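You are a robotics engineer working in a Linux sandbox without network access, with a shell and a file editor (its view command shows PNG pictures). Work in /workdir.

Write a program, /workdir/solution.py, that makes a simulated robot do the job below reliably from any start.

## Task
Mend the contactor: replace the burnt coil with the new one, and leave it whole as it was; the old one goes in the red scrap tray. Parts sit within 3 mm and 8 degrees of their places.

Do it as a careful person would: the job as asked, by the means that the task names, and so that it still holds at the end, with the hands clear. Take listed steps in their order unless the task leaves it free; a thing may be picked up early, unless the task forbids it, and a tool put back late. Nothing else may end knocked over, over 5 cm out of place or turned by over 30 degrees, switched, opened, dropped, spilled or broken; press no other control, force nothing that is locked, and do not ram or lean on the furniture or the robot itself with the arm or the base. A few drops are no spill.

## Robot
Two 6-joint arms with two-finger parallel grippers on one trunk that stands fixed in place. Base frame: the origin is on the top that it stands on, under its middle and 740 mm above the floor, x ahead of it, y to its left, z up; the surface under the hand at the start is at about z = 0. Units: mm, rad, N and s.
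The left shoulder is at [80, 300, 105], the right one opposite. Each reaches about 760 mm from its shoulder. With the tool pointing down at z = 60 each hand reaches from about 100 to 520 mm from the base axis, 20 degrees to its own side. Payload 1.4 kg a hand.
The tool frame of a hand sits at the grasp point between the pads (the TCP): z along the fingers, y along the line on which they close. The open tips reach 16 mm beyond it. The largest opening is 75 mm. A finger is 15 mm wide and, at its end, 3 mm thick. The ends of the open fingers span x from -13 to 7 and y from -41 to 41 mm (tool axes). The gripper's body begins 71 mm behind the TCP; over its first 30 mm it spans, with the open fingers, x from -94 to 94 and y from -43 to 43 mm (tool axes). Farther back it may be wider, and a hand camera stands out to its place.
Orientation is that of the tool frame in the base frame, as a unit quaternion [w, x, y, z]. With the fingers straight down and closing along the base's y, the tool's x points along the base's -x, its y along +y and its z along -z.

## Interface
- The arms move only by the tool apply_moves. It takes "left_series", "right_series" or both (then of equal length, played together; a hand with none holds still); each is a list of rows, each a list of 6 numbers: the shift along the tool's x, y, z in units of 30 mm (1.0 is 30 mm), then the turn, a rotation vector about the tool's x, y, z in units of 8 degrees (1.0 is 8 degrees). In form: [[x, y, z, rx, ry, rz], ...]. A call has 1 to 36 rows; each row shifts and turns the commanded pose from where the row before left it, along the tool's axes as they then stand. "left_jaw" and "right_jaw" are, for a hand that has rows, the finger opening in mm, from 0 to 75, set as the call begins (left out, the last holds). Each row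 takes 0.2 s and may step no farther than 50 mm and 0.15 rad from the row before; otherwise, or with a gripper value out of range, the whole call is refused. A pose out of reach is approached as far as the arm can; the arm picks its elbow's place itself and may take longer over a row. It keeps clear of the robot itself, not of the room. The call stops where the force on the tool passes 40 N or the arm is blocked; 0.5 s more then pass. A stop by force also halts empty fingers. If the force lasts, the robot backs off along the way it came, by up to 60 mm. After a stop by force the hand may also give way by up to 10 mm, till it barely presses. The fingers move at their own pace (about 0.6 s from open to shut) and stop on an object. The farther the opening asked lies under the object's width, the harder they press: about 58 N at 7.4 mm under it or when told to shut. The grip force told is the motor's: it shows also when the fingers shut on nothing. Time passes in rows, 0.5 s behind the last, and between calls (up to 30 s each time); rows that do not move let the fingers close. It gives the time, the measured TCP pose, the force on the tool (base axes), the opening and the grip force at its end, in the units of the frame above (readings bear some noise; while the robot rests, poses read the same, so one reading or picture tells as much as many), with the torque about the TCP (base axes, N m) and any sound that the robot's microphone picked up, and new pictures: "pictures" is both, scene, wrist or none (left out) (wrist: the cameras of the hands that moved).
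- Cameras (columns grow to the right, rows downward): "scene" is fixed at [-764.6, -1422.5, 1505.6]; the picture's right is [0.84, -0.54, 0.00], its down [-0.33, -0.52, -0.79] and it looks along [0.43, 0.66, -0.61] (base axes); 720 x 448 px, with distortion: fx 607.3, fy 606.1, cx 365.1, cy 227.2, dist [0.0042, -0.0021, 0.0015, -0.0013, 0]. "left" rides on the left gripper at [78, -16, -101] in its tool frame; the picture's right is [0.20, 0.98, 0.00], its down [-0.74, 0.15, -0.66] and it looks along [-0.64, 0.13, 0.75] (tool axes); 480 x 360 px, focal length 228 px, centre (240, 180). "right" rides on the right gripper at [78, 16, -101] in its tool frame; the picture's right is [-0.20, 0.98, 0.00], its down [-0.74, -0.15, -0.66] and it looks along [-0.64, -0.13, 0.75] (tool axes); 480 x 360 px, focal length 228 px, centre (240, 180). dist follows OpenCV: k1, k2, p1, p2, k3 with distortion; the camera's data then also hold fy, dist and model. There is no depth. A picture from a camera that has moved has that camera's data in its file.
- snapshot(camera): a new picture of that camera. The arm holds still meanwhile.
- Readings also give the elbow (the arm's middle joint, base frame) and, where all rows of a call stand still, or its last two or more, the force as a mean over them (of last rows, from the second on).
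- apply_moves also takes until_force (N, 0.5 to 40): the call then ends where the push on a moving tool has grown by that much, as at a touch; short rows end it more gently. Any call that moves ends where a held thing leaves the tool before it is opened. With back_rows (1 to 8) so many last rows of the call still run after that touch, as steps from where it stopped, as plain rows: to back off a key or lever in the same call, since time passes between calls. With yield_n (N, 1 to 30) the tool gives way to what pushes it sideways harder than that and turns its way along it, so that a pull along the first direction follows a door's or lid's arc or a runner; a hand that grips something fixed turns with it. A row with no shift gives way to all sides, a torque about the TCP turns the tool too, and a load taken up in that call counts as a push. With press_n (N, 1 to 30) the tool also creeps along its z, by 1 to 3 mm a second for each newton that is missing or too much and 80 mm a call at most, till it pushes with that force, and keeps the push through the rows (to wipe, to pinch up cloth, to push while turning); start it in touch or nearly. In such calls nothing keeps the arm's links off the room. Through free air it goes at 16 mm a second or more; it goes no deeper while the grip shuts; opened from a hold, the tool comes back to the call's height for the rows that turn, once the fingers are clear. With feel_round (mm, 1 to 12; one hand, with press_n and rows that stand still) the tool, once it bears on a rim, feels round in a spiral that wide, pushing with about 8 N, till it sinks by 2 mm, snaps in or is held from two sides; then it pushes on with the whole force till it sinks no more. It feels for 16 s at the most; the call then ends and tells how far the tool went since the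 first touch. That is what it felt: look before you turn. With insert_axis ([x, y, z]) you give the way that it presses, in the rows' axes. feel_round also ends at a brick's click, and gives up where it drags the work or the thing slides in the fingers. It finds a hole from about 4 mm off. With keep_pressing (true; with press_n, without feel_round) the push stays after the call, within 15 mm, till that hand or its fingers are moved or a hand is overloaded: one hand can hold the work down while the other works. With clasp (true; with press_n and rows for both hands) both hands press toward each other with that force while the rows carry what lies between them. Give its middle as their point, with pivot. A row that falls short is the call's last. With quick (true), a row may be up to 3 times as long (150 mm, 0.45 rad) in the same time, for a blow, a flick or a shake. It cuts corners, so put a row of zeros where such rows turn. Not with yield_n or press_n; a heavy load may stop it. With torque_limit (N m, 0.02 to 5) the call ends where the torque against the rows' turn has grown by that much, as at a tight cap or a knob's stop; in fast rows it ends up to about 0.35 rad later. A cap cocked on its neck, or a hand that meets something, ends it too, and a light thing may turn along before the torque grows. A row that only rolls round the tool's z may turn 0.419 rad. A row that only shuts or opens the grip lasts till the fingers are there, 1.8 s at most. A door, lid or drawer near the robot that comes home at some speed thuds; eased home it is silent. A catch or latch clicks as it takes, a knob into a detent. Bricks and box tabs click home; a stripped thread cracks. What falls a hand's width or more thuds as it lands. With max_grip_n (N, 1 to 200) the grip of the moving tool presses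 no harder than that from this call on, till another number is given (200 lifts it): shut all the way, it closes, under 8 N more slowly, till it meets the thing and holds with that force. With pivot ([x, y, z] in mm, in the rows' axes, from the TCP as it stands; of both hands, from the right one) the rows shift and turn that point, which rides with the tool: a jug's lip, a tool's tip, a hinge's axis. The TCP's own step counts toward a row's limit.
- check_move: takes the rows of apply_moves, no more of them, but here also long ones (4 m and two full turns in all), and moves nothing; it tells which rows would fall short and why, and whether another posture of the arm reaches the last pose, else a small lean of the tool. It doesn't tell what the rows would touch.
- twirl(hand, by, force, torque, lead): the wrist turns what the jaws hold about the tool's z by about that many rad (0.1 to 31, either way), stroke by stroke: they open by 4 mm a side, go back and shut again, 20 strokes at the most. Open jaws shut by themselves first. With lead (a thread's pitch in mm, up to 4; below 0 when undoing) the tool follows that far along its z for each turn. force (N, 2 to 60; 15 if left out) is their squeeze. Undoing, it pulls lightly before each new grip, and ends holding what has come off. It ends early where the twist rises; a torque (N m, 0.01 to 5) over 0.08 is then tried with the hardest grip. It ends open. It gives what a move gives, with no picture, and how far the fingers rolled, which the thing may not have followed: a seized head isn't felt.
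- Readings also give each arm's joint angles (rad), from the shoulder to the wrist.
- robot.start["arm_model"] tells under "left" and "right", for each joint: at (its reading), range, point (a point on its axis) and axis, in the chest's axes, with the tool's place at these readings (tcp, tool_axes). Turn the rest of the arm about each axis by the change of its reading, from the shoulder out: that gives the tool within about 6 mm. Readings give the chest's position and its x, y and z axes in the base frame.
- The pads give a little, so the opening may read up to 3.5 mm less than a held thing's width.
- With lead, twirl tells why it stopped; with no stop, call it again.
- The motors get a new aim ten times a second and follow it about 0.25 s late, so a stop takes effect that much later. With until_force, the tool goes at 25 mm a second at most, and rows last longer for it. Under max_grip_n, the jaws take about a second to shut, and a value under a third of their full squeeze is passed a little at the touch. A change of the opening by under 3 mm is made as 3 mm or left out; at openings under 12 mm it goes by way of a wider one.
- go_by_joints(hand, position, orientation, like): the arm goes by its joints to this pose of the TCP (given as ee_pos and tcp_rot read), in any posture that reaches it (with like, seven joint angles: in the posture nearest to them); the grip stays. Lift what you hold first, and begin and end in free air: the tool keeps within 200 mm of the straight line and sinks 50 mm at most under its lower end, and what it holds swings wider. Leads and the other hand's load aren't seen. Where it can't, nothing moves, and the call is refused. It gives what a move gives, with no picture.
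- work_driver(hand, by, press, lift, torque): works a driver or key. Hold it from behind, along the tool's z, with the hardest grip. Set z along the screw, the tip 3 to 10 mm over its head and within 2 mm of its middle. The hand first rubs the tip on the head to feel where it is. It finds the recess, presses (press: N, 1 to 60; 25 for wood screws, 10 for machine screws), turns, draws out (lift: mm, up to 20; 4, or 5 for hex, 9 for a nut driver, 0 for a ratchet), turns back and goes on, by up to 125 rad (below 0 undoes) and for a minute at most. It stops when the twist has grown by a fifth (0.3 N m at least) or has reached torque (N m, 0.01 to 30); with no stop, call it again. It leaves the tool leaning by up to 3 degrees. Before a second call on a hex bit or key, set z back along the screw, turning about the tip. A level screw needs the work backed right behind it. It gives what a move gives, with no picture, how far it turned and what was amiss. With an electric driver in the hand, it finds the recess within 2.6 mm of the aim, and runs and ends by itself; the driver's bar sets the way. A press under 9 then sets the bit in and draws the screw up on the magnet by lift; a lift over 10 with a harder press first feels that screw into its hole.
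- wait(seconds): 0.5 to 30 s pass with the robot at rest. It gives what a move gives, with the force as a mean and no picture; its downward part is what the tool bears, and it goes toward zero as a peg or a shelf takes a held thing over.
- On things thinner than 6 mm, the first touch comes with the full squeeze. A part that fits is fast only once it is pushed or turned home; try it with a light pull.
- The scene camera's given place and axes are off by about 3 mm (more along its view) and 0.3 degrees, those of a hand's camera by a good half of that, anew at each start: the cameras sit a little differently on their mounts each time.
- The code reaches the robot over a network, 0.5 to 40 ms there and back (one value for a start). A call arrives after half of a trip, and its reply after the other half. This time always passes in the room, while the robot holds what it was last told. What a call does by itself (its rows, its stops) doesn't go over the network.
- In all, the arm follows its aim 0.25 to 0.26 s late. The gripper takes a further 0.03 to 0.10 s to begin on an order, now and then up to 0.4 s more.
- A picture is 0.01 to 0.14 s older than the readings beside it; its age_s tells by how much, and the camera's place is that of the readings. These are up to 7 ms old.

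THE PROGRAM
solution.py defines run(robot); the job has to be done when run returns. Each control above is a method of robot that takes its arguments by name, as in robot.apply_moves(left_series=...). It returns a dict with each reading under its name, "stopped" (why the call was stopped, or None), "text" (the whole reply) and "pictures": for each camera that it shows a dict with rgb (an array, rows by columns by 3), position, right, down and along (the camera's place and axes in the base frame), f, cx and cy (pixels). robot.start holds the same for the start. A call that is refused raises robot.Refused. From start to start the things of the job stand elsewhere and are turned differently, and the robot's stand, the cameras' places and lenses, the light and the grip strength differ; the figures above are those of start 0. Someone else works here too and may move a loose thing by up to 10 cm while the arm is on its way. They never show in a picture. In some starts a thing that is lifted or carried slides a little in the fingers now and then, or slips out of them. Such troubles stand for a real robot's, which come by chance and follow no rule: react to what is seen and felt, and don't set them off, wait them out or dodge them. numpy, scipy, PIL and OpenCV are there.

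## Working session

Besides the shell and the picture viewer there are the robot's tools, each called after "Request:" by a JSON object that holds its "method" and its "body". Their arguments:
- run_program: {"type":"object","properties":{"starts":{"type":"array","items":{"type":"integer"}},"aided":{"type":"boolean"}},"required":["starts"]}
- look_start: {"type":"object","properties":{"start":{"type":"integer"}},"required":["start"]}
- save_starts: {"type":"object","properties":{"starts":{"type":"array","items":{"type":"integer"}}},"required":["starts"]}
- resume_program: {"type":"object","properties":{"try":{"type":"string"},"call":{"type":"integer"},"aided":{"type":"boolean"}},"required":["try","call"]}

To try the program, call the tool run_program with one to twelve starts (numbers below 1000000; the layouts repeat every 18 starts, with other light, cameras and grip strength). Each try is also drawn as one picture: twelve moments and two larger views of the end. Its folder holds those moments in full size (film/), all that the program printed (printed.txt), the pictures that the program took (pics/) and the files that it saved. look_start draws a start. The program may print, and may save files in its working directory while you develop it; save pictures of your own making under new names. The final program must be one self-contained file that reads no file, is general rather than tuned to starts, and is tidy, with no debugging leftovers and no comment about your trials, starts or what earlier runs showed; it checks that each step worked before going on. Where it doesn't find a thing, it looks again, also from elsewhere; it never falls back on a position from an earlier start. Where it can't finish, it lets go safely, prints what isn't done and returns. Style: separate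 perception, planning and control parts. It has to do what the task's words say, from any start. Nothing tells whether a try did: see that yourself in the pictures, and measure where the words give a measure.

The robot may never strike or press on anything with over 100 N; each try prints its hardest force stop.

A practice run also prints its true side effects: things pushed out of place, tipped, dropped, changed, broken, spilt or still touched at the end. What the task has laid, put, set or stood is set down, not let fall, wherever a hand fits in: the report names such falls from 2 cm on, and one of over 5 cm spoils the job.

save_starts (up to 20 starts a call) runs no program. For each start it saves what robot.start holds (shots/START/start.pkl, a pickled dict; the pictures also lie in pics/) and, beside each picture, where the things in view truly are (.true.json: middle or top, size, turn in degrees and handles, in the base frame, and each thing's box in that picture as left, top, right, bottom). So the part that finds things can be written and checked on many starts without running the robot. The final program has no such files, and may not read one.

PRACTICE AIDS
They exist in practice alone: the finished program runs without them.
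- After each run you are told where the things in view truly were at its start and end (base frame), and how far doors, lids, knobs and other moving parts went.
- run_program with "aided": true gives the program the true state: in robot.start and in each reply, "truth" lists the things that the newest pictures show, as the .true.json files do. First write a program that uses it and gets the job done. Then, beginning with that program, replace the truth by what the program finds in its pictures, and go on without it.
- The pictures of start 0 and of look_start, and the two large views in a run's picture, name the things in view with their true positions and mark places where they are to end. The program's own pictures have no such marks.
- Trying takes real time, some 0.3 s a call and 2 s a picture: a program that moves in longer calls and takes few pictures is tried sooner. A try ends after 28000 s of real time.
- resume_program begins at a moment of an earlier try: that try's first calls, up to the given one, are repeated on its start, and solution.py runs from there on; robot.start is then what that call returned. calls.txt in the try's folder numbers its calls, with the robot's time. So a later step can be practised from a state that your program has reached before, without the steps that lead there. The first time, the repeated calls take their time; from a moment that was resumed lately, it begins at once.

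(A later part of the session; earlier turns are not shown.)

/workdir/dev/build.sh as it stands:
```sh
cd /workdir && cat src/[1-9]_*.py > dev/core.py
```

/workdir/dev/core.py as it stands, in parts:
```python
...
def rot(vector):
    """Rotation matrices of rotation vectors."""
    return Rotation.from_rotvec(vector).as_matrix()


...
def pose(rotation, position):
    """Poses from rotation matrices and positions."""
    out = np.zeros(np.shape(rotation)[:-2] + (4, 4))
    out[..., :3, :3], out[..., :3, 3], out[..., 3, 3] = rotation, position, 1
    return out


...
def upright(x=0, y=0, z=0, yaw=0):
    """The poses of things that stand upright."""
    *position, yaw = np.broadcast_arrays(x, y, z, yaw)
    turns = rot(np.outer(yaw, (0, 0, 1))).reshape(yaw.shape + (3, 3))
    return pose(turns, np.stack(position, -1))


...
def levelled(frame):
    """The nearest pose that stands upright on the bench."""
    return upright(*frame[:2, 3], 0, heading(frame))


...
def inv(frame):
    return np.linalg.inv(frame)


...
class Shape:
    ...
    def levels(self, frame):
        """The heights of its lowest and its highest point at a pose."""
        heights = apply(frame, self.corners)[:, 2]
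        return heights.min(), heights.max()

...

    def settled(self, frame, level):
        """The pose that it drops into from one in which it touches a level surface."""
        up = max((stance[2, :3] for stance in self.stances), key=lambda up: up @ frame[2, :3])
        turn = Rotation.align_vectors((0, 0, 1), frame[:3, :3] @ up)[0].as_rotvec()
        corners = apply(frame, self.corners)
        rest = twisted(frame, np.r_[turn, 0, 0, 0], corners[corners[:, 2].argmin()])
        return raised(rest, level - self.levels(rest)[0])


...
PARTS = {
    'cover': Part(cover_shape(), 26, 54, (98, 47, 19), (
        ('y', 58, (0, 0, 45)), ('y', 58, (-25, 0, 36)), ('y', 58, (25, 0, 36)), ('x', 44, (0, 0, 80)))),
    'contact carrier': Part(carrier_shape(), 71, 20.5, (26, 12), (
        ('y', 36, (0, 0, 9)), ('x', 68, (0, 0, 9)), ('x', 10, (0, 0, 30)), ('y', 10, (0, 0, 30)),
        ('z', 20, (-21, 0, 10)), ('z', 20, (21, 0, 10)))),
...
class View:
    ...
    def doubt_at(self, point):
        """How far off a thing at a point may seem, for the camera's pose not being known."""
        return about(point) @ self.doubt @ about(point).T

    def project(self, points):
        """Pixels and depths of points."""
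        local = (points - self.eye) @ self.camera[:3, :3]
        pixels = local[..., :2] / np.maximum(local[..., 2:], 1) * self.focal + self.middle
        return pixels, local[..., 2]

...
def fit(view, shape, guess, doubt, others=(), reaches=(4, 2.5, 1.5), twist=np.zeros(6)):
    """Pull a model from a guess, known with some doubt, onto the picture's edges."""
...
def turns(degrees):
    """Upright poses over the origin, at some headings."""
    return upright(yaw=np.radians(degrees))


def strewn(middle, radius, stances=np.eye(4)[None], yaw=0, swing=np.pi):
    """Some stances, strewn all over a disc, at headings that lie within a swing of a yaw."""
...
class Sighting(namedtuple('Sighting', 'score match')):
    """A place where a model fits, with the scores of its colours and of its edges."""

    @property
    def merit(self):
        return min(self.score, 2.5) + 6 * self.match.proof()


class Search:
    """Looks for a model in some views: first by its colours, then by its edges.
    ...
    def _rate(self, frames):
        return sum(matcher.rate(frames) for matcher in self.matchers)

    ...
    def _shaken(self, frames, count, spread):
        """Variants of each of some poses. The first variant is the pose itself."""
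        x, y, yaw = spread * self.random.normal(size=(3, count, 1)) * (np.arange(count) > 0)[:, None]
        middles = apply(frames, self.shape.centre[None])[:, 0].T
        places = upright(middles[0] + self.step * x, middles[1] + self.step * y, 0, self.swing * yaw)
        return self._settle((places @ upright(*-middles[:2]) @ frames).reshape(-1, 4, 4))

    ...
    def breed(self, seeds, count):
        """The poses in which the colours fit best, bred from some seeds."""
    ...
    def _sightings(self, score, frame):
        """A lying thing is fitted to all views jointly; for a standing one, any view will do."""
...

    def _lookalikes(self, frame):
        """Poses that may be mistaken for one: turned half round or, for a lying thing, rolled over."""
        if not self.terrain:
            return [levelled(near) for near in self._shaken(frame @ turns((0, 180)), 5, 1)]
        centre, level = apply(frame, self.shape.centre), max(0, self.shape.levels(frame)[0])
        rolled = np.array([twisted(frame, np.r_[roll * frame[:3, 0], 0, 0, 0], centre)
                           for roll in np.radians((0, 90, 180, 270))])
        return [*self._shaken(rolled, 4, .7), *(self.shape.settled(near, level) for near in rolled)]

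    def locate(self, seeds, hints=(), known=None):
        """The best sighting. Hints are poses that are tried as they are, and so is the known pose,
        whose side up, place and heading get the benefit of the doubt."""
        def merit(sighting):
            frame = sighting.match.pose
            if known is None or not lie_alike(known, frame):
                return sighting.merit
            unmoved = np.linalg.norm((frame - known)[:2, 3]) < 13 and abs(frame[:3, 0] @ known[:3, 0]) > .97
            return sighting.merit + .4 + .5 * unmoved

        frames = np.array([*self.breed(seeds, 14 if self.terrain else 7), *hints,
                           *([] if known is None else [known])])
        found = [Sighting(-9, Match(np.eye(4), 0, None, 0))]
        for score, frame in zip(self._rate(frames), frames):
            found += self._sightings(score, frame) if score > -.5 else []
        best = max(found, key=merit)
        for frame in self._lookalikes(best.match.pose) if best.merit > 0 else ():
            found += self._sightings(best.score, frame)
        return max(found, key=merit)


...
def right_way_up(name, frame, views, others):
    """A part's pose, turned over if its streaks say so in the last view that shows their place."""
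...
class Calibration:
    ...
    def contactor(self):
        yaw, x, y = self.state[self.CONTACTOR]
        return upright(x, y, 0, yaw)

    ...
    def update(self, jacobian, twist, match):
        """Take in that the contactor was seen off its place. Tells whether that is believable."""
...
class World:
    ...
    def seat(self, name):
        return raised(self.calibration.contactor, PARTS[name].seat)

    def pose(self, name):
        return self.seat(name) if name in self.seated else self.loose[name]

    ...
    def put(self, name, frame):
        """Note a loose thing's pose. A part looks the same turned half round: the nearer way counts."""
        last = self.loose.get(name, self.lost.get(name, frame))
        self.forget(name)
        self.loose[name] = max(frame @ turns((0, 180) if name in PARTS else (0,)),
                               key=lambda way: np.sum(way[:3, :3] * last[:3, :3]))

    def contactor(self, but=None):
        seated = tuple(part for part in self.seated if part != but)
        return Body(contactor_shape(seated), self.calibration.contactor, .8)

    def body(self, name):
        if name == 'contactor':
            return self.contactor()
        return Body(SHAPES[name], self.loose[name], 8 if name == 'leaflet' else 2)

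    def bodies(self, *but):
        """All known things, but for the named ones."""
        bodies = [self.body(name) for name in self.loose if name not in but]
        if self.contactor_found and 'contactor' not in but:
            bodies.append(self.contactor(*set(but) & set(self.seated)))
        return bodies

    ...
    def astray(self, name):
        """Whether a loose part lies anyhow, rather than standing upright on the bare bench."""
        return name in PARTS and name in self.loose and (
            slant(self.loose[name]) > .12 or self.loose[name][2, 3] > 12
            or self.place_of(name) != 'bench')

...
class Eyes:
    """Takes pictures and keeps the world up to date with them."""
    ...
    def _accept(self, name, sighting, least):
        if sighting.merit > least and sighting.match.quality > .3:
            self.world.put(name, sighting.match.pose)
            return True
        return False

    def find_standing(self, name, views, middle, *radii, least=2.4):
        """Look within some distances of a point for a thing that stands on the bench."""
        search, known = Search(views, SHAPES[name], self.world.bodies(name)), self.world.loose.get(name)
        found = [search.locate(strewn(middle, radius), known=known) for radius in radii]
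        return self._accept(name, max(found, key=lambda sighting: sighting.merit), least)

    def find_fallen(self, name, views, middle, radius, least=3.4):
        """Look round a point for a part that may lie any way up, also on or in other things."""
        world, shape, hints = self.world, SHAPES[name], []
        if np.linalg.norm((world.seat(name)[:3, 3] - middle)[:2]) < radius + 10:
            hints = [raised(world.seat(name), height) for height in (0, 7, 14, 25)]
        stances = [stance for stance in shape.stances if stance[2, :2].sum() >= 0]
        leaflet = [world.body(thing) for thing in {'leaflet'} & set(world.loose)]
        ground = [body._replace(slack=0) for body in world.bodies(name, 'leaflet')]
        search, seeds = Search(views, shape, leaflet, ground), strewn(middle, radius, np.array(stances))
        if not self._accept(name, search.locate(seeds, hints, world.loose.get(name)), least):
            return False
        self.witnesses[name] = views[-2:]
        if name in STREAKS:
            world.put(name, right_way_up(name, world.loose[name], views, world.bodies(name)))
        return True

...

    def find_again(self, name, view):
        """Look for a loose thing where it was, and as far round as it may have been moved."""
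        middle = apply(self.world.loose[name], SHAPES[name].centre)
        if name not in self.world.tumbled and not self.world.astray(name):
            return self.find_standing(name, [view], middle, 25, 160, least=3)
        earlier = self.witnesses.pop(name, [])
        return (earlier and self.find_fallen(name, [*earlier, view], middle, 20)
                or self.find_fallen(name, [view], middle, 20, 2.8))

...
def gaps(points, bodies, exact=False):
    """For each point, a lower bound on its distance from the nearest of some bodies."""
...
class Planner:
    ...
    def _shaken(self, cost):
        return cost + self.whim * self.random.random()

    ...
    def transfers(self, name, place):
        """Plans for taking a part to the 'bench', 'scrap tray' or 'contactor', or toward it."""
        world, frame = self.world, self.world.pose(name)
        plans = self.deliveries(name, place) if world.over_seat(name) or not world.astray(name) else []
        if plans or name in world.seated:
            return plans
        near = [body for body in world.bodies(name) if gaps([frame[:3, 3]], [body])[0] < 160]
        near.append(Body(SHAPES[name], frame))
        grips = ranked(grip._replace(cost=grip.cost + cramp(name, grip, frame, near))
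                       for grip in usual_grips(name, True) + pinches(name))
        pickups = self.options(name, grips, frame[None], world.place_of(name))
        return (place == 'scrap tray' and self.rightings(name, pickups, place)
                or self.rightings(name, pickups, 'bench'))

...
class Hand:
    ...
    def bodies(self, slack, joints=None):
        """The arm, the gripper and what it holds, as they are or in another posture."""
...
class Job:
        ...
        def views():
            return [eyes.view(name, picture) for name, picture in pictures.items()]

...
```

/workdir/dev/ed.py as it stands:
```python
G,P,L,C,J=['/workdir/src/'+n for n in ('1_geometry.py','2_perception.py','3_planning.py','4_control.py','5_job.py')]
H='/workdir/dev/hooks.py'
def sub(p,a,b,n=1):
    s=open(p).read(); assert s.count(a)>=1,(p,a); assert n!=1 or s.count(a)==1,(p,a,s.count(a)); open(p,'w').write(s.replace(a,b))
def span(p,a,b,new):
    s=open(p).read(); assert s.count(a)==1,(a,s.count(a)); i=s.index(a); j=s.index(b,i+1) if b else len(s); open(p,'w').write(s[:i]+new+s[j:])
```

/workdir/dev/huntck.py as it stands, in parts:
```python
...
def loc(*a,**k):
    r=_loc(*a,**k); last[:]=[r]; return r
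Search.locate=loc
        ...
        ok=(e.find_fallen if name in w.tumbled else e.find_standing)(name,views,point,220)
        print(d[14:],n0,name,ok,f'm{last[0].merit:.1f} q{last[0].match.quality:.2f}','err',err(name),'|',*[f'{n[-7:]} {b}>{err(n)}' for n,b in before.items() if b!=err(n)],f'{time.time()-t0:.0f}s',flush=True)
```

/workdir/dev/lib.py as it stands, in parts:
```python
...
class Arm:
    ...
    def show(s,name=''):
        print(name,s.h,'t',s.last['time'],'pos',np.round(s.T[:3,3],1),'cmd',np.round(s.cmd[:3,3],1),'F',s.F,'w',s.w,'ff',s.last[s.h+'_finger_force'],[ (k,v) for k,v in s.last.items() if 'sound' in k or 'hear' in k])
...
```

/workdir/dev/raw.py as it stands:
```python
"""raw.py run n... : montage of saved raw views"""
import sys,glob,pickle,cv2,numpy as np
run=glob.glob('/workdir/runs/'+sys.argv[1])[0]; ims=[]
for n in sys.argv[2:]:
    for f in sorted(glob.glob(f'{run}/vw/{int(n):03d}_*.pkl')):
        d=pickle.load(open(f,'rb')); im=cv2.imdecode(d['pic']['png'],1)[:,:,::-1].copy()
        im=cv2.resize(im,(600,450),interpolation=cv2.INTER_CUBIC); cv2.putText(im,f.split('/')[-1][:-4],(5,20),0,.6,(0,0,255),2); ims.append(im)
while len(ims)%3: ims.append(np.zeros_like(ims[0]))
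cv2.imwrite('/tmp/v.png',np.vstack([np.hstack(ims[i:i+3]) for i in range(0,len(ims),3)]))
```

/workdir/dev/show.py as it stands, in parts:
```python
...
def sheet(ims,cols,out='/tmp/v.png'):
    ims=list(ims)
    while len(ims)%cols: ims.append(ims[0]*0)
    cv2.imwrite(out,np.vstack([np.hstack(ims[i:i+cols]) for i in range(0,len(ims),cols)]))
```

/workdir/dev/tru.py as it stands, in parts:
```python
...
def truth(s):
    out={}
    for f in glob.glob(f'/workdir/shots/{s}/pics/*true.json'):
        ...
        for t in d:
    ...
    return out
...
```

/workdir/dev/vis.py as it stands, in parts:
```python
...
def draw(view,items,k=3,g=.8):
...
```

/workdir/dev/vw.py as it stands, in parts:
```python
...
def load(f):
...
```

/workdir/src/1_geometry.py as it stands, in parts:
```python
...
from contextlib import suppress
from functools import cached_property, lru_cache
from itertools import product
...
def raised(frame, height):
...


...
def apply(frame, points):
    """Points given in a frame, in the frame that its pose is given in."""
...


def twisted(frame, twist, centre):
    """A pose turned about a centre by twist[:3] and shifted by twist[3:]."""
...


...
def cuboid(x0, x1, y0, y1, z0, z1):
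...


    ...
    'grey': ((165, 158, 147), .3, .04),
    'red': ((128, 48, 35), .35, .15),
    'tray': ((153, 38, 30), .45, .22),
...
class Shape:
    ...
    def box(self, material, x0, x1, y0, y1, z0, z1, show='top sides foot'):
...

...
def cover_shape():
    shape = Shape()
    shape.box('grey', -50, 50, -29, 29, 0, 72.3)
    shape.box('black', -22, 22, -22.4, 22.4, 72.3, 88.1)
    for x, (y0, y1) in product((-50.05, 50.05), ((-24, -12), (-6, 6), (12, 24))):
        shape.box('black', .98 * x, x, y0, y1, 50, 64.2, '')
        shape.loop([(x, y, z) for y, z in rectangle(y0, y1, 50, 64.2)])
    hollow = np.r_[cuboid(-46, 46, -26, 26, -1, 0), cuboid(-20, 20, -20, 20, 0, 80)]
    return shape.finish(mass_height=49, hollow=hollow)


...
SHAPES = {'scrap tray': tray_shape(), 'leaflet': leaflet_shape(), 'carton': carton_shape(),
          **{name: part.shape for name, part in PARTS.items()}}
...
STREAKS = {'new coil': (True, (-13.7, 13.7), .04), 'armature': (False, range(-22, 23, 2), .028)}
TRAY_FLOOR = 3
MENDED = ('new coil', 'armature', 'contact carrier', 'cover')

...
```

View /tmp/v.png

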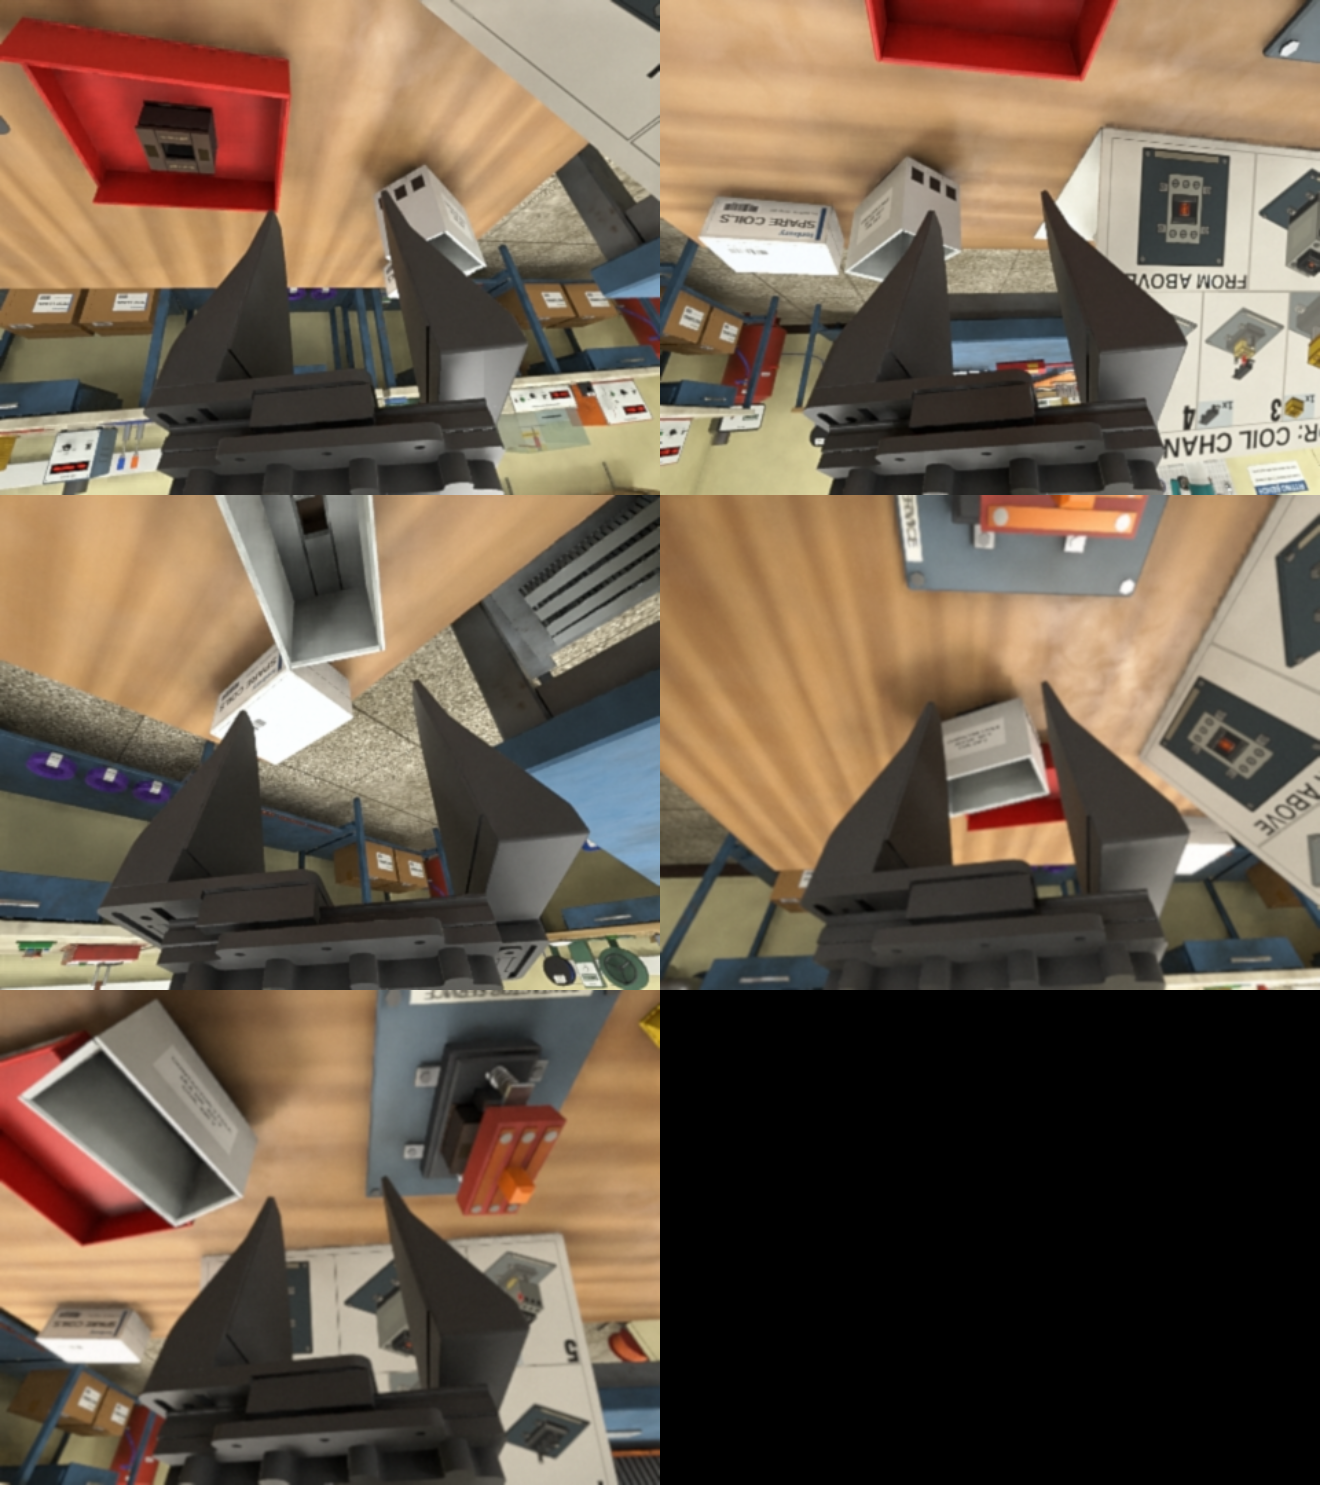

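```bash
cd /workdir/dev; cat > t.py <<'E'
from ed import *
sub(G,"""    'red': ((128""","""    'shade': ((105, 102, 95), .45, .04),
    'red': ((128""")
sub(G,"""    shape.box('black', -22, 22, -22.4, 22.4, 72.3, 88.1)
""","""    shape.box('shade', -46.8, 46.8, -25.8, 25.8, -.02, 1, 'foot')
    shape.box('black', -22, 22, -22.4, 22.4, 72.3, 88.1)
""")
sub(G,"cuboid(-46, 46, -26, 26, -1, 0)","cuboid(-47, 47, -26, 26, -1, 1.1)")
sub(P,"""        rolled = np.array([twisted(frame, np.r_[roll * frame[:3, 0], 0, 0, 0], centre)
                           for roll in np.radians((0, 90, 180, 270))])
""","""        rolled = np.array([twisted(frame, np.r_[np.radians(roll) * frame[:3, axis], 0, 0, 0], centre)
                           for axis, roll in ((0, 0), (0, 180), *product((0, 1), (-90, 90)))])
""")
span(P,"    def find_fallen(self, name, views, middle, radius, least=3.4):","    def find_again(",'''    def _search_anyhow(self, name, views, *but):
        leaflet = [self.world.body(thing) for thing in {'leaflet'} & set(self.world.loose)]
        ground = [body._replace(slack=0) for body in self.world.bodies(name, 'leaflet', *but)]
        return Search(views, SHAPES[name], leaflet, ground)

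    def _is_carton(self, name, views, sighting):
        """Whether what looks like a pale part is rather the carton of spare coils."""
        if name not in ('cover', 'armature') or 'carton' in self.world.loose or sighting.merit < 2:
            return False
        seeds = strewn(apply(sighting.match.pose, SHAPES[name].centre), 70)
        rival = self._search_anyhow('carton', views, name).locate(seeds)
        return self._accept('carton', rival, max(4.5, sighting.merit + .5))

    def find_fallen(self, name, views, middle, radius, least=3.4):
        """Look round a point for a part that may lie any way up, also on or in other things."""
        world, hints = self.world, []
        if np.linalg.norm((world.seat(name)[:3, 3] - middle)[:2]) < radius + 10:
            hints = [raised(world.seat(name), height) for height in (0, 7, 14, 25)]
        stances = [stance for stance in SHAPES[name].stances if stance[2, :2].sum() >= 0]
        seeds = strewn(middle, radius, np.array(stances))
        sighting = self._search_anyhow(name, views).locate(seeds, hints, world.loose.get(name))
        if name in world.lost and self._is_carton(name, views, sighting):
            return self.find_fallen(name, views, middle, radius, least)
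        if not self._accept(name, sighting, least):
            return False
        self.witnesses[name] = views[-2:]
        if name in STREAKS:
            world.put(name, right_way_up(name, world.loose[name], views, world.bodies(name)))
        return True

    def find_moved(self, views, point, radius):
        """Look again for the things that stood within some distance of a point."""
        for name, frame in list(self.world.loose.items()):
            near = np.linalg.norm((frame[:3, 3] - point)[:2]) < radius
            if near and name not in ('leaflet', 'carton') and not self.world.astray(name):
                self.find_standing(name, views, frame[:3, 3], 40, 130, least=3.7)

''')
E
python t.py; sh build.sh; export OMP_NUM_THREADS=1 OPENBLAS_NUM_THREADS=1; python huntck.py 027_start70 026_start26 026_start30 026_start19 > /tmp/a.txt & python huntck.py 027_start68 027_start59 027_start66 > /tmp/b.txt; wait; cat /tmp/a.txt /tmp/b.txt; grep -h "locate leaflet" ../runs/02[57]*/log.txt | awk 'NR%2==0' | sed 's/.*merit/merit/' | cut -c1-160
```

```text
026_start19 97 cover True m5.2 q0.48 err 4 tilt 91/90 | ew coil 11>3 29s
026_start19 157 cover True m5.1 q0.46 err 3 tilt 90/90 | ew coil 12>3 21s
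026_start19 210 armature True m-9.0 q0.00 err 1 tilt 2/0 | ew coil 13>3 carrier 2>6 18s
026_start26 35 cover True m5.1 q0.45 err 22 tilt 1/180 | ew coil 5>2 40s
026_start30 35 cover False m2.8 q0.34 err ? | ap tray 6>5 33s
027_start70 63 contact carrier True m6.1 q0.66 err 5 tilt 124/124 | ap tray 22>7 19s
027_start70 400 cover True m4.4 q0.36 err 24 tilt 0/180 | ap tray 8>5 26s
027_start59 38 cover True m2.4 q0.29 err 4 tilt 1/0 | 33s
027_start59 162 burnt coil True m5.7 q0.58 err 8 tilt 1/0 | carrier 2>1 rmature 8>9 ap tray 20>10 27s
027_start66 89 armature False m-9.0 q0.00 err ? | ew coil 2>4 carrier 1>2 16s
027_start66 114 armature False m1.7 q0.32 err ? | ap tray 8>7 22s
027_start66 162 armature True m4.3 q0.33 err 397 tilt 0/180 | 18s
027_start68 40 cover True m5.7 q0.57 err 8 tilt 89/89 | ap tray 6>12 29s
027_start68 61 cover True m6.0 q0.63 err 2 tilt 90/90 | ap tray 11>6 29s
027_start68 144 armature True m-9.0 q0.00 err 4 tilt 0/0 | ap tray 11>7 cover 8>4 22s
merit 5.8 score 3.46 q 0.61 n 254 [522.39 -44.82   0.81] yaw 1.0 tilt 0.5 up [-0.    0.01  1.  ] ERR [ 1.2 -1.9  1.3] yaw 0.1 2.8s
merit 6.5 score 2.55 q 0.76 n 233 [560.18  83.17   3.5 ] yaw -2.4 tilt 0.4 up [0.01 0.   1.  ] ERR [-0.9  3.   4. ] yaw 0.2 2.9s
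merit 6.2 score 3.49 q 0.66 n 405 [ 435.07 -137.01    0.24] yaw -4.1 tilt 0.9 up [-0.01  0.01  1.  ] ERR [ 1.5 -1.7  0.7] yaw -0.5 2.0s
merit 6.0 score 3.95 q 0.62 n 521 [449.76  50.47   2.13] yaw 43.6 tilt 0.1 up [-0.  0.  1.] ERR [ 1.  -0.5  2.6] yaw 0.1 3.2s
merit 6.4 score 3.61 q 0.78 n 142 [578.87 230.33  -0.9 ] yaw -4.9 tilt 0.5 up [-0.01  0.    1.  ] ERR [-3.3  4.7 -0.4] yaw 0.7 2.4s
merit 6.3 score 3.34 q 0.68 n 367 [580.   217.72  -1.23] yaw -5.8 tilt 0.3 up [-0.01  0.    1.  ] ERR [-0.5 -1.9 -0.7] yaw 0.2 2.4s
merit 6.3 score 3.79 q 0.68 n 351 [457.34 -96.76   2.36] yaw -3.0 tilt 0.3 up [-0.01 -0.    1.  ] ERR [-3.   0.5  2.9] yaw -0.6 2.7s
merit 6.6 score 3.45 q 0.74 n 374 [ 450.26 -171.04   -1.17] yaw -1.2 tilt 0.5 up [-0.01  0.01  1.  ] ERR [-0.2  3.6 -0.7] yaw 0.5 2.8s
merit 6.9 score 2.88 q 0.83 n 208 [473.58  81.24  -0.16] yaw 45.6 tilt 0.3 up [-0. -0.  1.] ERR [-0.2 -2.   0.3] yaw -0.3 1.9s
merit 6.2 score 3.75 q 0.69 n 240 [534.03 -65.2   -1.52] yaw 6.7 tilt 0.3 up [-0.01  0.    1.  ] ERR [ 0.3  0.6 -1. ] yaw 0.4 2.8s
merit 5.9 score 3.59 q 0.67 n 178 [447.97  49.03   0.74] yaw 42.8 tilt 0.3 up [0. 0. 1.] ERR [-1.9  3.4  1.2] yaw -0.1 3.2s
merit 6.4 score 3.45 q 0.79 n 147 [545.64   7.88   1.07] yaw 6.4 tilt 0.4 up [-0.    0.01  1.  ] ERR [-5.9 -0.4  1.6] yaw 0.5 2.4s
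merit 6.0 score 3.63 q 0.64 n 250 [519.28 -41.19   0.46] yaw 1.9 tilt 0.2 up [-0.  0.  1.] ERR [-1.2 -1.7  1. ] yaw 0.2 4.1s
merit 6.6 score 4.06 q 0.80 n 178 [554.32  91.29   2.2 ] yaw -1.7 tilt 0.4 up [0. 0. 1.] ERR [ 3.4 -7.6  2.7] yaw -1.3 3.9s
merit 6.4 score 3.64 q 0.70 n 369 [ 498.43 -118.15    0.61] yaw 2.2 tilt 0.4 up [-0.01  0.    1.  ] ERR [1.7 2.3 1.1] yaw -0.2 4.1s
merit 6.2 score 3.72 q 0.72 n 170 [533.45 -63.44  -5.55] yaw 6.6 tilt 1.2 up [-0.02 -0.    1.  ] ERR [ 2.1  3.  -5.1] yaw 0.3 4.1s
merit 6.6 score 3.92 q 0.75 n 326 [461.53 -94.55  -1.82] yaw -2.3 tilt 0.4 up [-0.01  0.    1.  ] ERR [ 1.7  2.1 -1.3] yaw 0.0 4.3s
merit 6.1 score 3.67 q 0.63 n 570 [470.13  41.23  -0.63] yaw 47.2 tilt 0.1 up [-0. -0.  1.] ERR [-0.1  4.3 -0.1] yaw 0.1 4.6s
merit 6.7 score 3.43 q 0.76 n 378 [ 448.84 -178.37   -1.6 ] yaw -1.4 tilt 0.4 up [-0.01  0.    1.  ] ERR [-0.1 -0.5 -1.1] yaw 0.1 4.4s
merit 6.5 score 3.32 q 0.72 n 374 [404.65 -65.36   2.36] yaw -7.9 tilt 0.8 up [-0.01 -0.    1.  ] ERR [-12.3   0.5   2.9] yaw -0.4 4.5s
merit 6.5 score 3.49 q 0.77 n 195 [468.23  83.42   1.67] yaw 46.1 tilt 0.3 up [0. 0. 1.] ERR [-1.9  1.4  2.2] yaw 0.2 4.7s
merit 6.4 score 3.77 q 0.69 n 400 [ 437.85 -139.19   -1.  ] yaw -4.0 tilt 0.5 up [-0.01  0.    1.  ] ERR [ 1.5 -1.  -0.5] yaw -0.5 4.9s
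merit 6.3 score 3.48 q 0.72 n 246 [456.82 -52.78   0.22] yaw -2.3 tilt 0.4 up [-0.    0.01  1.  ] ERR [-2.3  0.6  0.7] yaw 0.9 4.1s
merit 6.0 score 2.95 q 0.69 n 175 [445.46  45.95   0.14] yaw 43.2 tilt 0.2 up [0. 0. 1.] ERR [-2.4  1.1  0.6] yaw -0.2 4.7s
```

```bash
cd /workdir/dev; cat > t3.py <<'E'
import pickle,sys,glob,re,time,numpy as np
import core as c, vw, show
from core import *
np.set_printoptions(precision=1,suppress=True,linewidth=200)
num=lambda f:int(f.split('/')[-1].split('_')[0])
ims=[]
for run,n in (('026_start26',42),('027_start70',407)):
    d='/workdir/runs/'+run; F=sorted(glob.glob(d+'/vw/*.pkl'),key=num); name='cover'
    fs=[f for f in F if n-9<num(f)<=n][-3:]
    V=[vw.load(f) for f in fs]; w=V[-1][1]; views=[V[-1][0]]+[v[0] for v in V[:-1]][::-1]; truth={}
    for v in V: truth.update(v[3])
    C=pickle.load(open(fs[-1],'rb'))['C']; t=truth['contactor cover']; print(t)
    T=w.calibration.contactor@inv(C)@upright(*t['centre'],np.radians(t['yaw']+90))@pose(rot([np.pi,0,0]),(0,0,44))
    e=Eyes(None,w,{}); s=e._search_anyhow(name,views)
    print([v.anchored for v in views], [np.sqrt(np.diag(v.doubt_at(T[:3,3]))[3:]) for v in views])
    print('true rate',s._rate(T[None]))
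    r=s._sightings(3,T)[0]; print(r.merit,r.match.quality,r.match.support,(r.match.pose-T)[:3,3])
    sh=SHAPES[name]
    b=s.locate(strewn(T[:3,3],100,np.array([x for x in sh.stances if x[2,:2].sum()>=0])))
    print('best',b.merit,b.match.quality,b.match.support,b.match.pose[2],apply(b.match.pose,sh.centre)-apply(T,sh.centre))
    for v in views[1:]:
        m=fit(v,sh,T,s.ON_THE_BENCH+v.doubt_at(T[:3,3]),s.bodies,(9,6,4,2.5,1.5)); print(' view',m.quality,m.support,(m.pose-T)[:3,3])
        im=show.draw(v,[(sh,m.pose,s.bodies)],3); p=(v.project(apply(T,sh.centre))[0]*3).astype(int).clip(300,(1140,780))
        ims.append(im[p[1]-300:p[1]+300,p[0]-300:p[0]+300])
show.sheet(ims,2)
E
export OMP_NUM_THREADS=1 OPENBLAS_NUM_THREADS=1; python t3.py
```

```text
{'name': 'contactor cover', 'centre': [380.0, -273.0, 44.0], 'size': [58.0, 100.0, 88.0], 'yaw': 159.0, 'tilt': 180, 'foot_top_z': [0.0, 88.0]}
[True, True, True] [array([2.5, 2.7, 3.6]), array([2.4, 3.4, 1.2]), array([2.5, 3.4, 1. ])]
true rate [6.3]
5.588833000921024 0.5423376598907448 560.95 [0.1 1.5 1. ]
best 4.6743480925354755 0.38000970200928974 617.0690476190476 [ -0.   -0.1  -1.  118.3] [-26.1  16.   30.4]
 view 0.5179545832634024 400.2166666666667 [-0.9  0.3  3.4]
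 view 0.6046506734778793 107.79761904761905 [ 1.3  0.7 -0.3]
{'name': 'contactor cover', 'centre': [446.0, -430.0, 44.0], 'size': [58.0, 100.0, 88.0], 'yaw': -127.0, 'tilt': 180, 'foot_top_z': [0.0, 88.0]}
[True, True, False] [array([1.6, 1.5, 1.8]), array([2.9, 2.7, 3.5]), array([4.8, 4. , 5.5])]
true rate [4.]
5.924666539553391 0.6155934583093973 382.08333333333337 [ 0.7 -3.6 -3.7]
best 5.942616953472976 0.6186634320864824 383.41666666666663 [-0.   0.  -1.  84.3] [ 0.2 -4.1 -3.7]
 view 0.5894655481246862 165.58333333333331 [-0.7 -2.7 -1.4]
 view 0.6524973733735706 123.58333333333333 [ 1.5 -4.6 -4.6]
```

View /tmp/v.png

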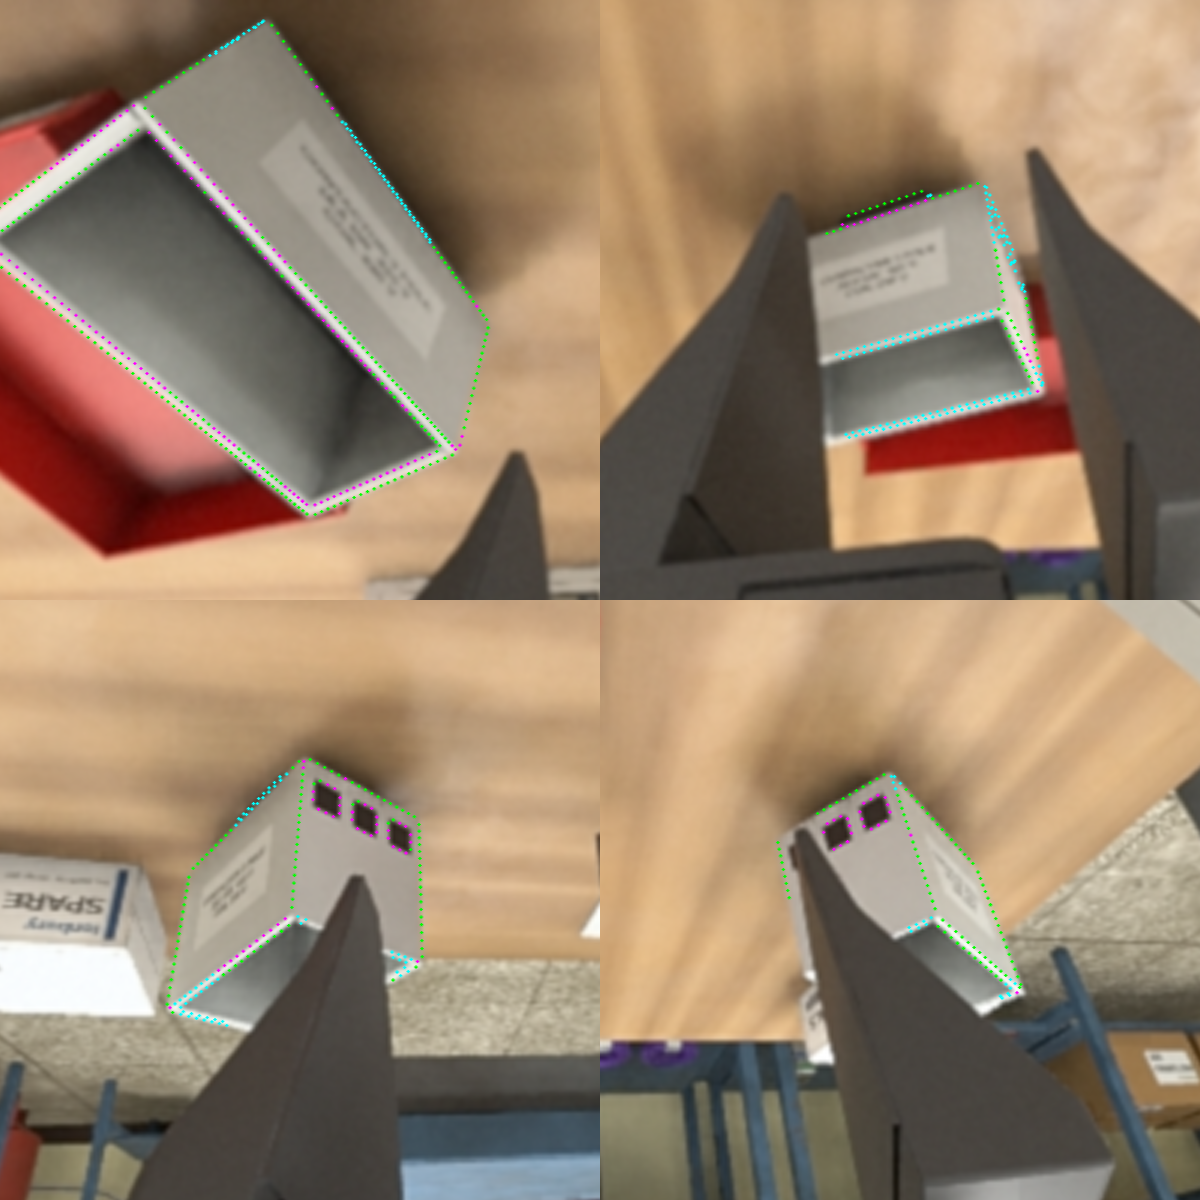

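```bash
cd /workdir/dev; cat > t.py <<'E'
from ed import *
span(P,"    def _lookalikes(self, frame):","    def locate(",'''    def _lookalikes(self, frame):
        """Poses that may be mistaken for one: turned half round or, if it may lie, rolled over."""
        if not self.terrain:
            return [levelled(near) for near in self._shaken(frame @ turns((0, 180)), 5, 1)]
        shape, centre = self.shape, apply(frame, self.shape.centre)
        rolled = np.array([twisted(frame, np.r_[roll * frame[:3, 0], 0, 0, 0], centre)
                           for roll in np.radians((0, 90, 180, 270))])
        flat = [shape.settled(near, max(0, shape.levels(frame)[0])) for near in rolled]
        bred = [self.breed(strewn(centre, shape.size / 3, stance[None]), 2)
                for stance in shape.distinct_stances]
        return np.concatenate([self._shaken(rolled, 4, .7), flat, *bred])

''')
sub(P,"""        stances = [stance for stance in SHAPES[name].stances if stance[2, :2].sum() >= 0]
        seeds = strewn(middle, radius, np.array(stances))
""","""        seeds = strewn(middle, radius, SHAPES[name].distinct_stances)
""")
sub(G,"""    def settled(self, frame, level):""",'''    @property
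    def distinct_stances(self):
        """Those stances that differ for a shape that looks the same turned half round."""
        return np.array([stance for stance in self.stances if stance[2, :2].sum() >= 0])

    def settled(self, frame, level):''')
sub(G,"-46.8, 46.8, -25.8, 25.8, -.02","-46, 46, -26.3, 26.3, -.02")
sub(G,"cuboid(-47, 47, -26, 26, -1, 1.1)","cuboid(-47, 47, -27, 27, -1, 1.1)")
E
python t.py; sh build.sh; sed -i 's/r=_loc(\*a,\*\*k); last\[:\]=\[r\]; return r/r=_loc(*a,**k)\n    if a[0].shape is not SHAPES["carton"]: last[:]=[r]\n    return r/' huntck.py; export OMP_NUM_THREADS=1 OPENBLAS_NUM_THREADS=1; python -c "
from core import *
for n in PARTS: print(n,SHAPES[n].distinct_stances[:,2,:3].round(2).tolist(),len(SHAPES[n].skin))"; python huntck.py 027_start70 026_start26 026_start30 026_start19 > /tmp/a.txt & python huntck.py 027_start68 027_start59 027_start66 > /tmp/b.txt; wait; cat /tmp/a.txt /tmp/b.txt
```

```text
cover [[0.0, 0.0, 1.0], [1.0, 0.0, 0.0], [0.0, 1.0, 0.0]] 544
contact carrier [[0.0, 0.0, 1.0], [1.0, 0.0, 0.0], [0.0, 1.0, 0.0], [0.0, 0.84, -0.54], [0.56, 0.0, -0.83]] 346
armature [[0.0, 0.0, 1.0], [0.0, 1.0, 0.0]] 194
burnt coil [[0.0, 0.0, 1.0], [1.0, 0.0, 0.0], [0.0, 1.0, 0.0]] 440
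new coil [[0.0, 0.0, 1.0], [1.0, 0.0, 0.0], [0.0, 1.0, 0.0]] 932
026_start19 97 cover True m6.3 q0.68 err 4 tilt 91/90 | ew coil 11>3 33s
026_start19 157 cover True m5.8 q0.58 err 3 tilt 90/90 | ew coil 12>3 22s
026_start19 210 armature True m6.0 q0.66 err 1 tilt 2/0 | ew coil 13>3 carrier 2>6 21s
026_start26 35 cover True m4.7 q0.38 err 23 tilt 1/180 | ew coil 5>2 48s
026_start30 35 cover False m3.1 q0.40 err ? | ap tray 6>5 42s
027_start70 63 contact carrier True m6.1 q0.67 err 5 tilt 124/124 | ap tray 22>7 21s
027_start70 400 cover True m4.8 q0.42 err 39 tilt 90/180 | ap tray 8>5 28s
027_start59 38 cover True m6.7 q0.75 err 4 tilt 1/0 | 40s
027_start59 162 burnt coil True m4.8 q0.43 err 5 tilt 91/0 | carrier 2>1 rmature 8>9 ap tray 20>10 33s
027_start66 89 armature False m2.7 q0.45 err ? | ew coil 2>4 carrier 1>2 20s
027_start66 114 armature True m3.5 q0.48 err 3 tilt 180/180 | ap tray 8>7 24s
027_start66 162 armature True m4.3 q0.32 err 402 tilt 1/180 | 17s
027_start68 40 cover True m6.5 q0.70 err 8 tilt 89/89 | ap tray 6>12 34s
027_start68 61 cover True m7.1 q0.80 err 2 tilt 90/90 | ap tray 11>6 27s
027_start68 144 armature True m5.8 q0.61 err 4 tilt 0/0 | ap tray 11>7 cover 8>4 21s
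```

```bash
cd /workdir/dev; cat > t.py <<'E'
from ed import *
sub(G,"stance[2, :2].sum() >= 0]","stance[2, :2].sum() > -.1]")
E
python t.py; sh build.sh; sed -i "s/,'err',err(name),/,'err',err(name),'CARTON' if 'carton' in w.loose else '',/" huntck.py; export OMP_NUM_THREADS=1 OPENBLAS_NUM_THREADS=1;  python huntck.py '026*' > /tmp/a.txt & python huntck.py '027*' > /tmp/b.txt; wait; cat /tmp/a.txt /tmp/b.txt
```

```text
Still running in the background as job /tmp/bash_jobs.1000/c306b608dff1 (pid 6161).
```

```bash
cat /tmp/a.txt /tmp/b.txt | cut -d'|' -f1
```

```text
026_start19 97 cover True m6.3 q0.67 err 4 tilt 91/90  
026_start19 157 cover True m5.8 q0.58 err 3 tilt 90/90  
026_start19 210 armature True m6.0 q0.66 err 1 tilt 2/0  
026_start22 69 contact carrier True m5.4 q0.57 err 2 tilt 0/0  
026_start22 185 armature True m5.5 q0.56 err 2 tilt 180/180  
026_start22 520 armature True m5.6 q0.56 err 1 tilt 177/177  
026_start23 140 new coil True m5.2 q0.50 err 2 tilt 1/0  
026_start23 230 contact carrier True m6.4 q0.68 err 3 tilt 1/0  
026_start23 256 contact carrier True m6.3 q0.67 err 2 tilt 1/0  
026_start26 35 cover True m4.9 q0.43 err 22 tilt 1/180  
026_start27 142 new coil True m5.0 q0.57 err 2 tilt 178/180  
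026_start30 35 cover True m4.0 q0.44 err 204 tilt 2/142 CARTON 
026_start31 89 armature True m5.7 q0.58 err 1 tilt 180/180  
026_start31 148 armature True m5.9 q0.62 err 1 tilt 180/180  
026_start34 114 burnt coil False m4.0 q0.29 err ?  
026_start34 158 burnt coil True m5.6 q0.57 err 2 tilt 180/0  
026_start34 182 burnt coil True m4.3 q0.32 err 19 tilt 84/0  
026_start36 63 contact carrier False m2.2 q0.47 err ?  
026_start36 221 contact carrier True m6.3 q0.68 err 1 tilt 0/0  
026_start43 193 armature True m5.7 q0.59 err 1 tilt 180/180  
026_start43 285 armature True m6.1 q0.67 err ?  
026_start50 206 armature True m6.1 q0.65 err 1 tilt 0/0  
026_start50 317 contact carrier True m6.2 q0.66 err 0 tilt 0/0  
027_start54 92 armature True m5.9 q0.64 err 2 tilt 84/81  
027_start54 154 armature True m5.5 q0.55 err 0 tilt 90/90  
027_start54 297 contact carrier True m6.4 q0.71 err 2 tilt 0/0  
027_start55 147 new coil True m5.7 q0.60 err 3 tilt 0/0  
027_start55 173 new coil True m6.1 q0.64 err 0 tilt 90/90  
027_start58 94 armature True m5.1 q0.49 err 2 tilt 90/90  
027_start58 142 armature True m5.4 q0.55 err 3 tilt 90/90  
027_start59 38 cover True m6.7 q0.75 err 4 tilt 1/0  
027_start59 162 burnt coil True m5.6 q0.58 err 8 tilt 1/0  
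027_start61 66 contact carrier True m6.4 q0.69 err 1 tilt 0/0  
027_start61 149 new coil True m5.6 q0.58 err 4 tilt 1/0  
027_start62 169 armature True m5.8 q0.61 err 1 tilt 172/174  
027_start62 196 armature True m5.4 q0.55 err 1 tilt 90/90  
027_start65 5 new coil True m5.2 q0.55 err 3 tilt 0/0  
027_start65 118 burnt coil True m5.6 q0.64 err 1 tilt 1/0  
027_start65 176 new coil True m4.0 q0.50 err 1 tilt 0/0  
027_start66 89 armature False m2.7 q0.49 err ?  
027_start66 114 armature True m3.6 q0.48 err 3 tilt 180/180  
027_start66 162 armature True m4.5 q0.38 err 390 tilt 90/180 CARTON 
027_start68 40 cover True m6.5 q0.70 err 8 tilt 89/89  
027_start68 61 cover True m7.1 q0.80 err 2 tilt 90/90  
027_start68 144 armature True m5.8 q0.61 err 4 tilt 0/0  
027_start69 105 burnt coil True m5.0 q0.47 err 6 tilt 90/90  
027_start69 131 new coil True m5.6 q0.57 err 3 tilt 169/169  
027_start70 63 contact carrier True m6.1 q0.67 err 5 tilt 124/124  
027_start70 400 cover True m5.8 q0.60 err 5 tilt 179/180  
027_start71 141 new coil True m5.4 q0.53 err 1 tilt 0/0  
027_start71 168 new coil True m5.6 q0.57 err 1 tilt 0/0  
```

```bash
cd /workdir/dev; cat > t.py <<'E'
from ed import *
span(P,"    def _search_anyhow(self","    def _is_carton(",'''    def _search_anyhow(self, name, views):
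        scenery = [self.world.body(thing) for thing in SCENERY if thing in self.world.loose]
        ground = [body._replace(slack=0) for body in self.world.bodies(name, *SCENERY)]
        return Search(views, SHAPES[name], scenery, ground)

''')
sub(P,"self._search_anyhow('carton', views, name)","self._search_anyhow('carton', views)")
sub(P,"name not in ('leaflet', 'carton')","name not in SCENERY")
sub(P,"8 if name == 'leaflet' else 2)","3.5 if name in SCENERY else 2)")
sub(G,"TRAY_FLOOR = 3\n","SCENERY = ('leaflet', 'carton')\nTRAY_FLOOR = 3\n")
sub(P,"""        flat = [shape.settled(near, max(0, shape.levels(frame)[0])) for near in rolled]
        bred = [self.breed(strewn(centre, shape.size / 3, stance[None]), 2)
                for stance in shape.distinct_stances]
""","""        level, flatly = max(0, shape.levels(frame)[0]), copy(self)
        flat, flatly.terrain = [shape.settled(near, level) for near in rolled], None
        bred = [flatly.breed(strewn(centre, shape.size / 2.5, stance[None]), 2)
                for stance in raised(shape.distinct_stances, level * (level < 12))]
""")
sub(G,"from functools","from copy import copy\nfrom functools")
sub(L,"""        near = [body for body in world.bodies(name) if gaps([frame[:3, 3]], [body])[0] < 160]
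""","""        near = [body._replace(slack=min(body.slack, 2)) for body in world.bodies(name)
                if gaps([frame[:3, 3]], [body])[0] < 160]
""")
E
python t.py; sh build.sh; export OMP_NUM_THREADS=1 OPENBLAS_NUM_THREADS=1;  python huntck.py 026_start26 026_start30 026_start36 > /tmp/a.txt & python huntck.py 027_start66 026_start34 > /tmp/b.txt; wait; cat /tmp/a.txt /tmp/b.txt; python raw.py 026_start30 38 41 42; cp /tmp/v.png /tmp/v1.png; ls ../runs/026_start34/vw | awk -F_ '$1>=114 && $1<=195' | tr '\n' ' '; ls ../runs/026_start36/vw | awk -F_ '$1>=63 && $1<=90' | tr '\n' ' '
```

```text
026_start26 35 cover True m5.6 q0.54 err 2 tilt 180/180  | ew coil 5>2 42s
026_start30 35 cover True m4.0 q0.44 err 204 tilt 2/142 CARTON | ap tray 6>5 34s
026_start36 63 contact carrier False m1.8 q0.37 err ?  | ap tray 6>11 ew coil 10>0 21s
026_start36 221 contact carrier True m6.3 q0.69 err 1 tilt 0/0  | 18s
026_start34 114 burnt coil True m5.2 q0.53 err 4 tilt 0/0  | ap tray 6>7 ew coil 7>3 29s
026_start34 158 burnt coil True m5.6 q0.57 err 2 tilt 180/0  | cover 6>2 carrier 35>1 ap tray 5>6 29s
026_start34 182 burnt coil True m5.3 q0.52 err 4 tilt 0/0  | cover 5>3 ap tray 23>3 34s
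027_start66 89 armature True m3.5 q0.43 err 7 tilt 180/180  | ew coil 2>4 carrier 1>2 22s
027_start66 114 armature True m4.7 q0.46 err 3 tilt 180/180  | ap tray 8>7 24s
027_start66 162 armature True m4.5 q0.37 err 388 tilt 89/180 CARTON | 16s
117_right.pkl 120_right.pkl 121_scene.pkl 124_right.pkl 128_left.pkl 129_scene.pkl 134_right.pkl 143_right.pkl 147_right.pkl 151_right.pkl 154_right.pkl 161_right.pkl 164_right.pkl 165_scene.pkl 169_right.pkl 173_right.pkl 177_right.pkl 185_right.pkl 188_right.pkl 189_scene.pkl 193_right.pkl 066_left.pkl 069_left.pkl 070_scene.pkl 074_left.pkl 079_left.pkl 085_left.pkl 088_left.pkl 
```

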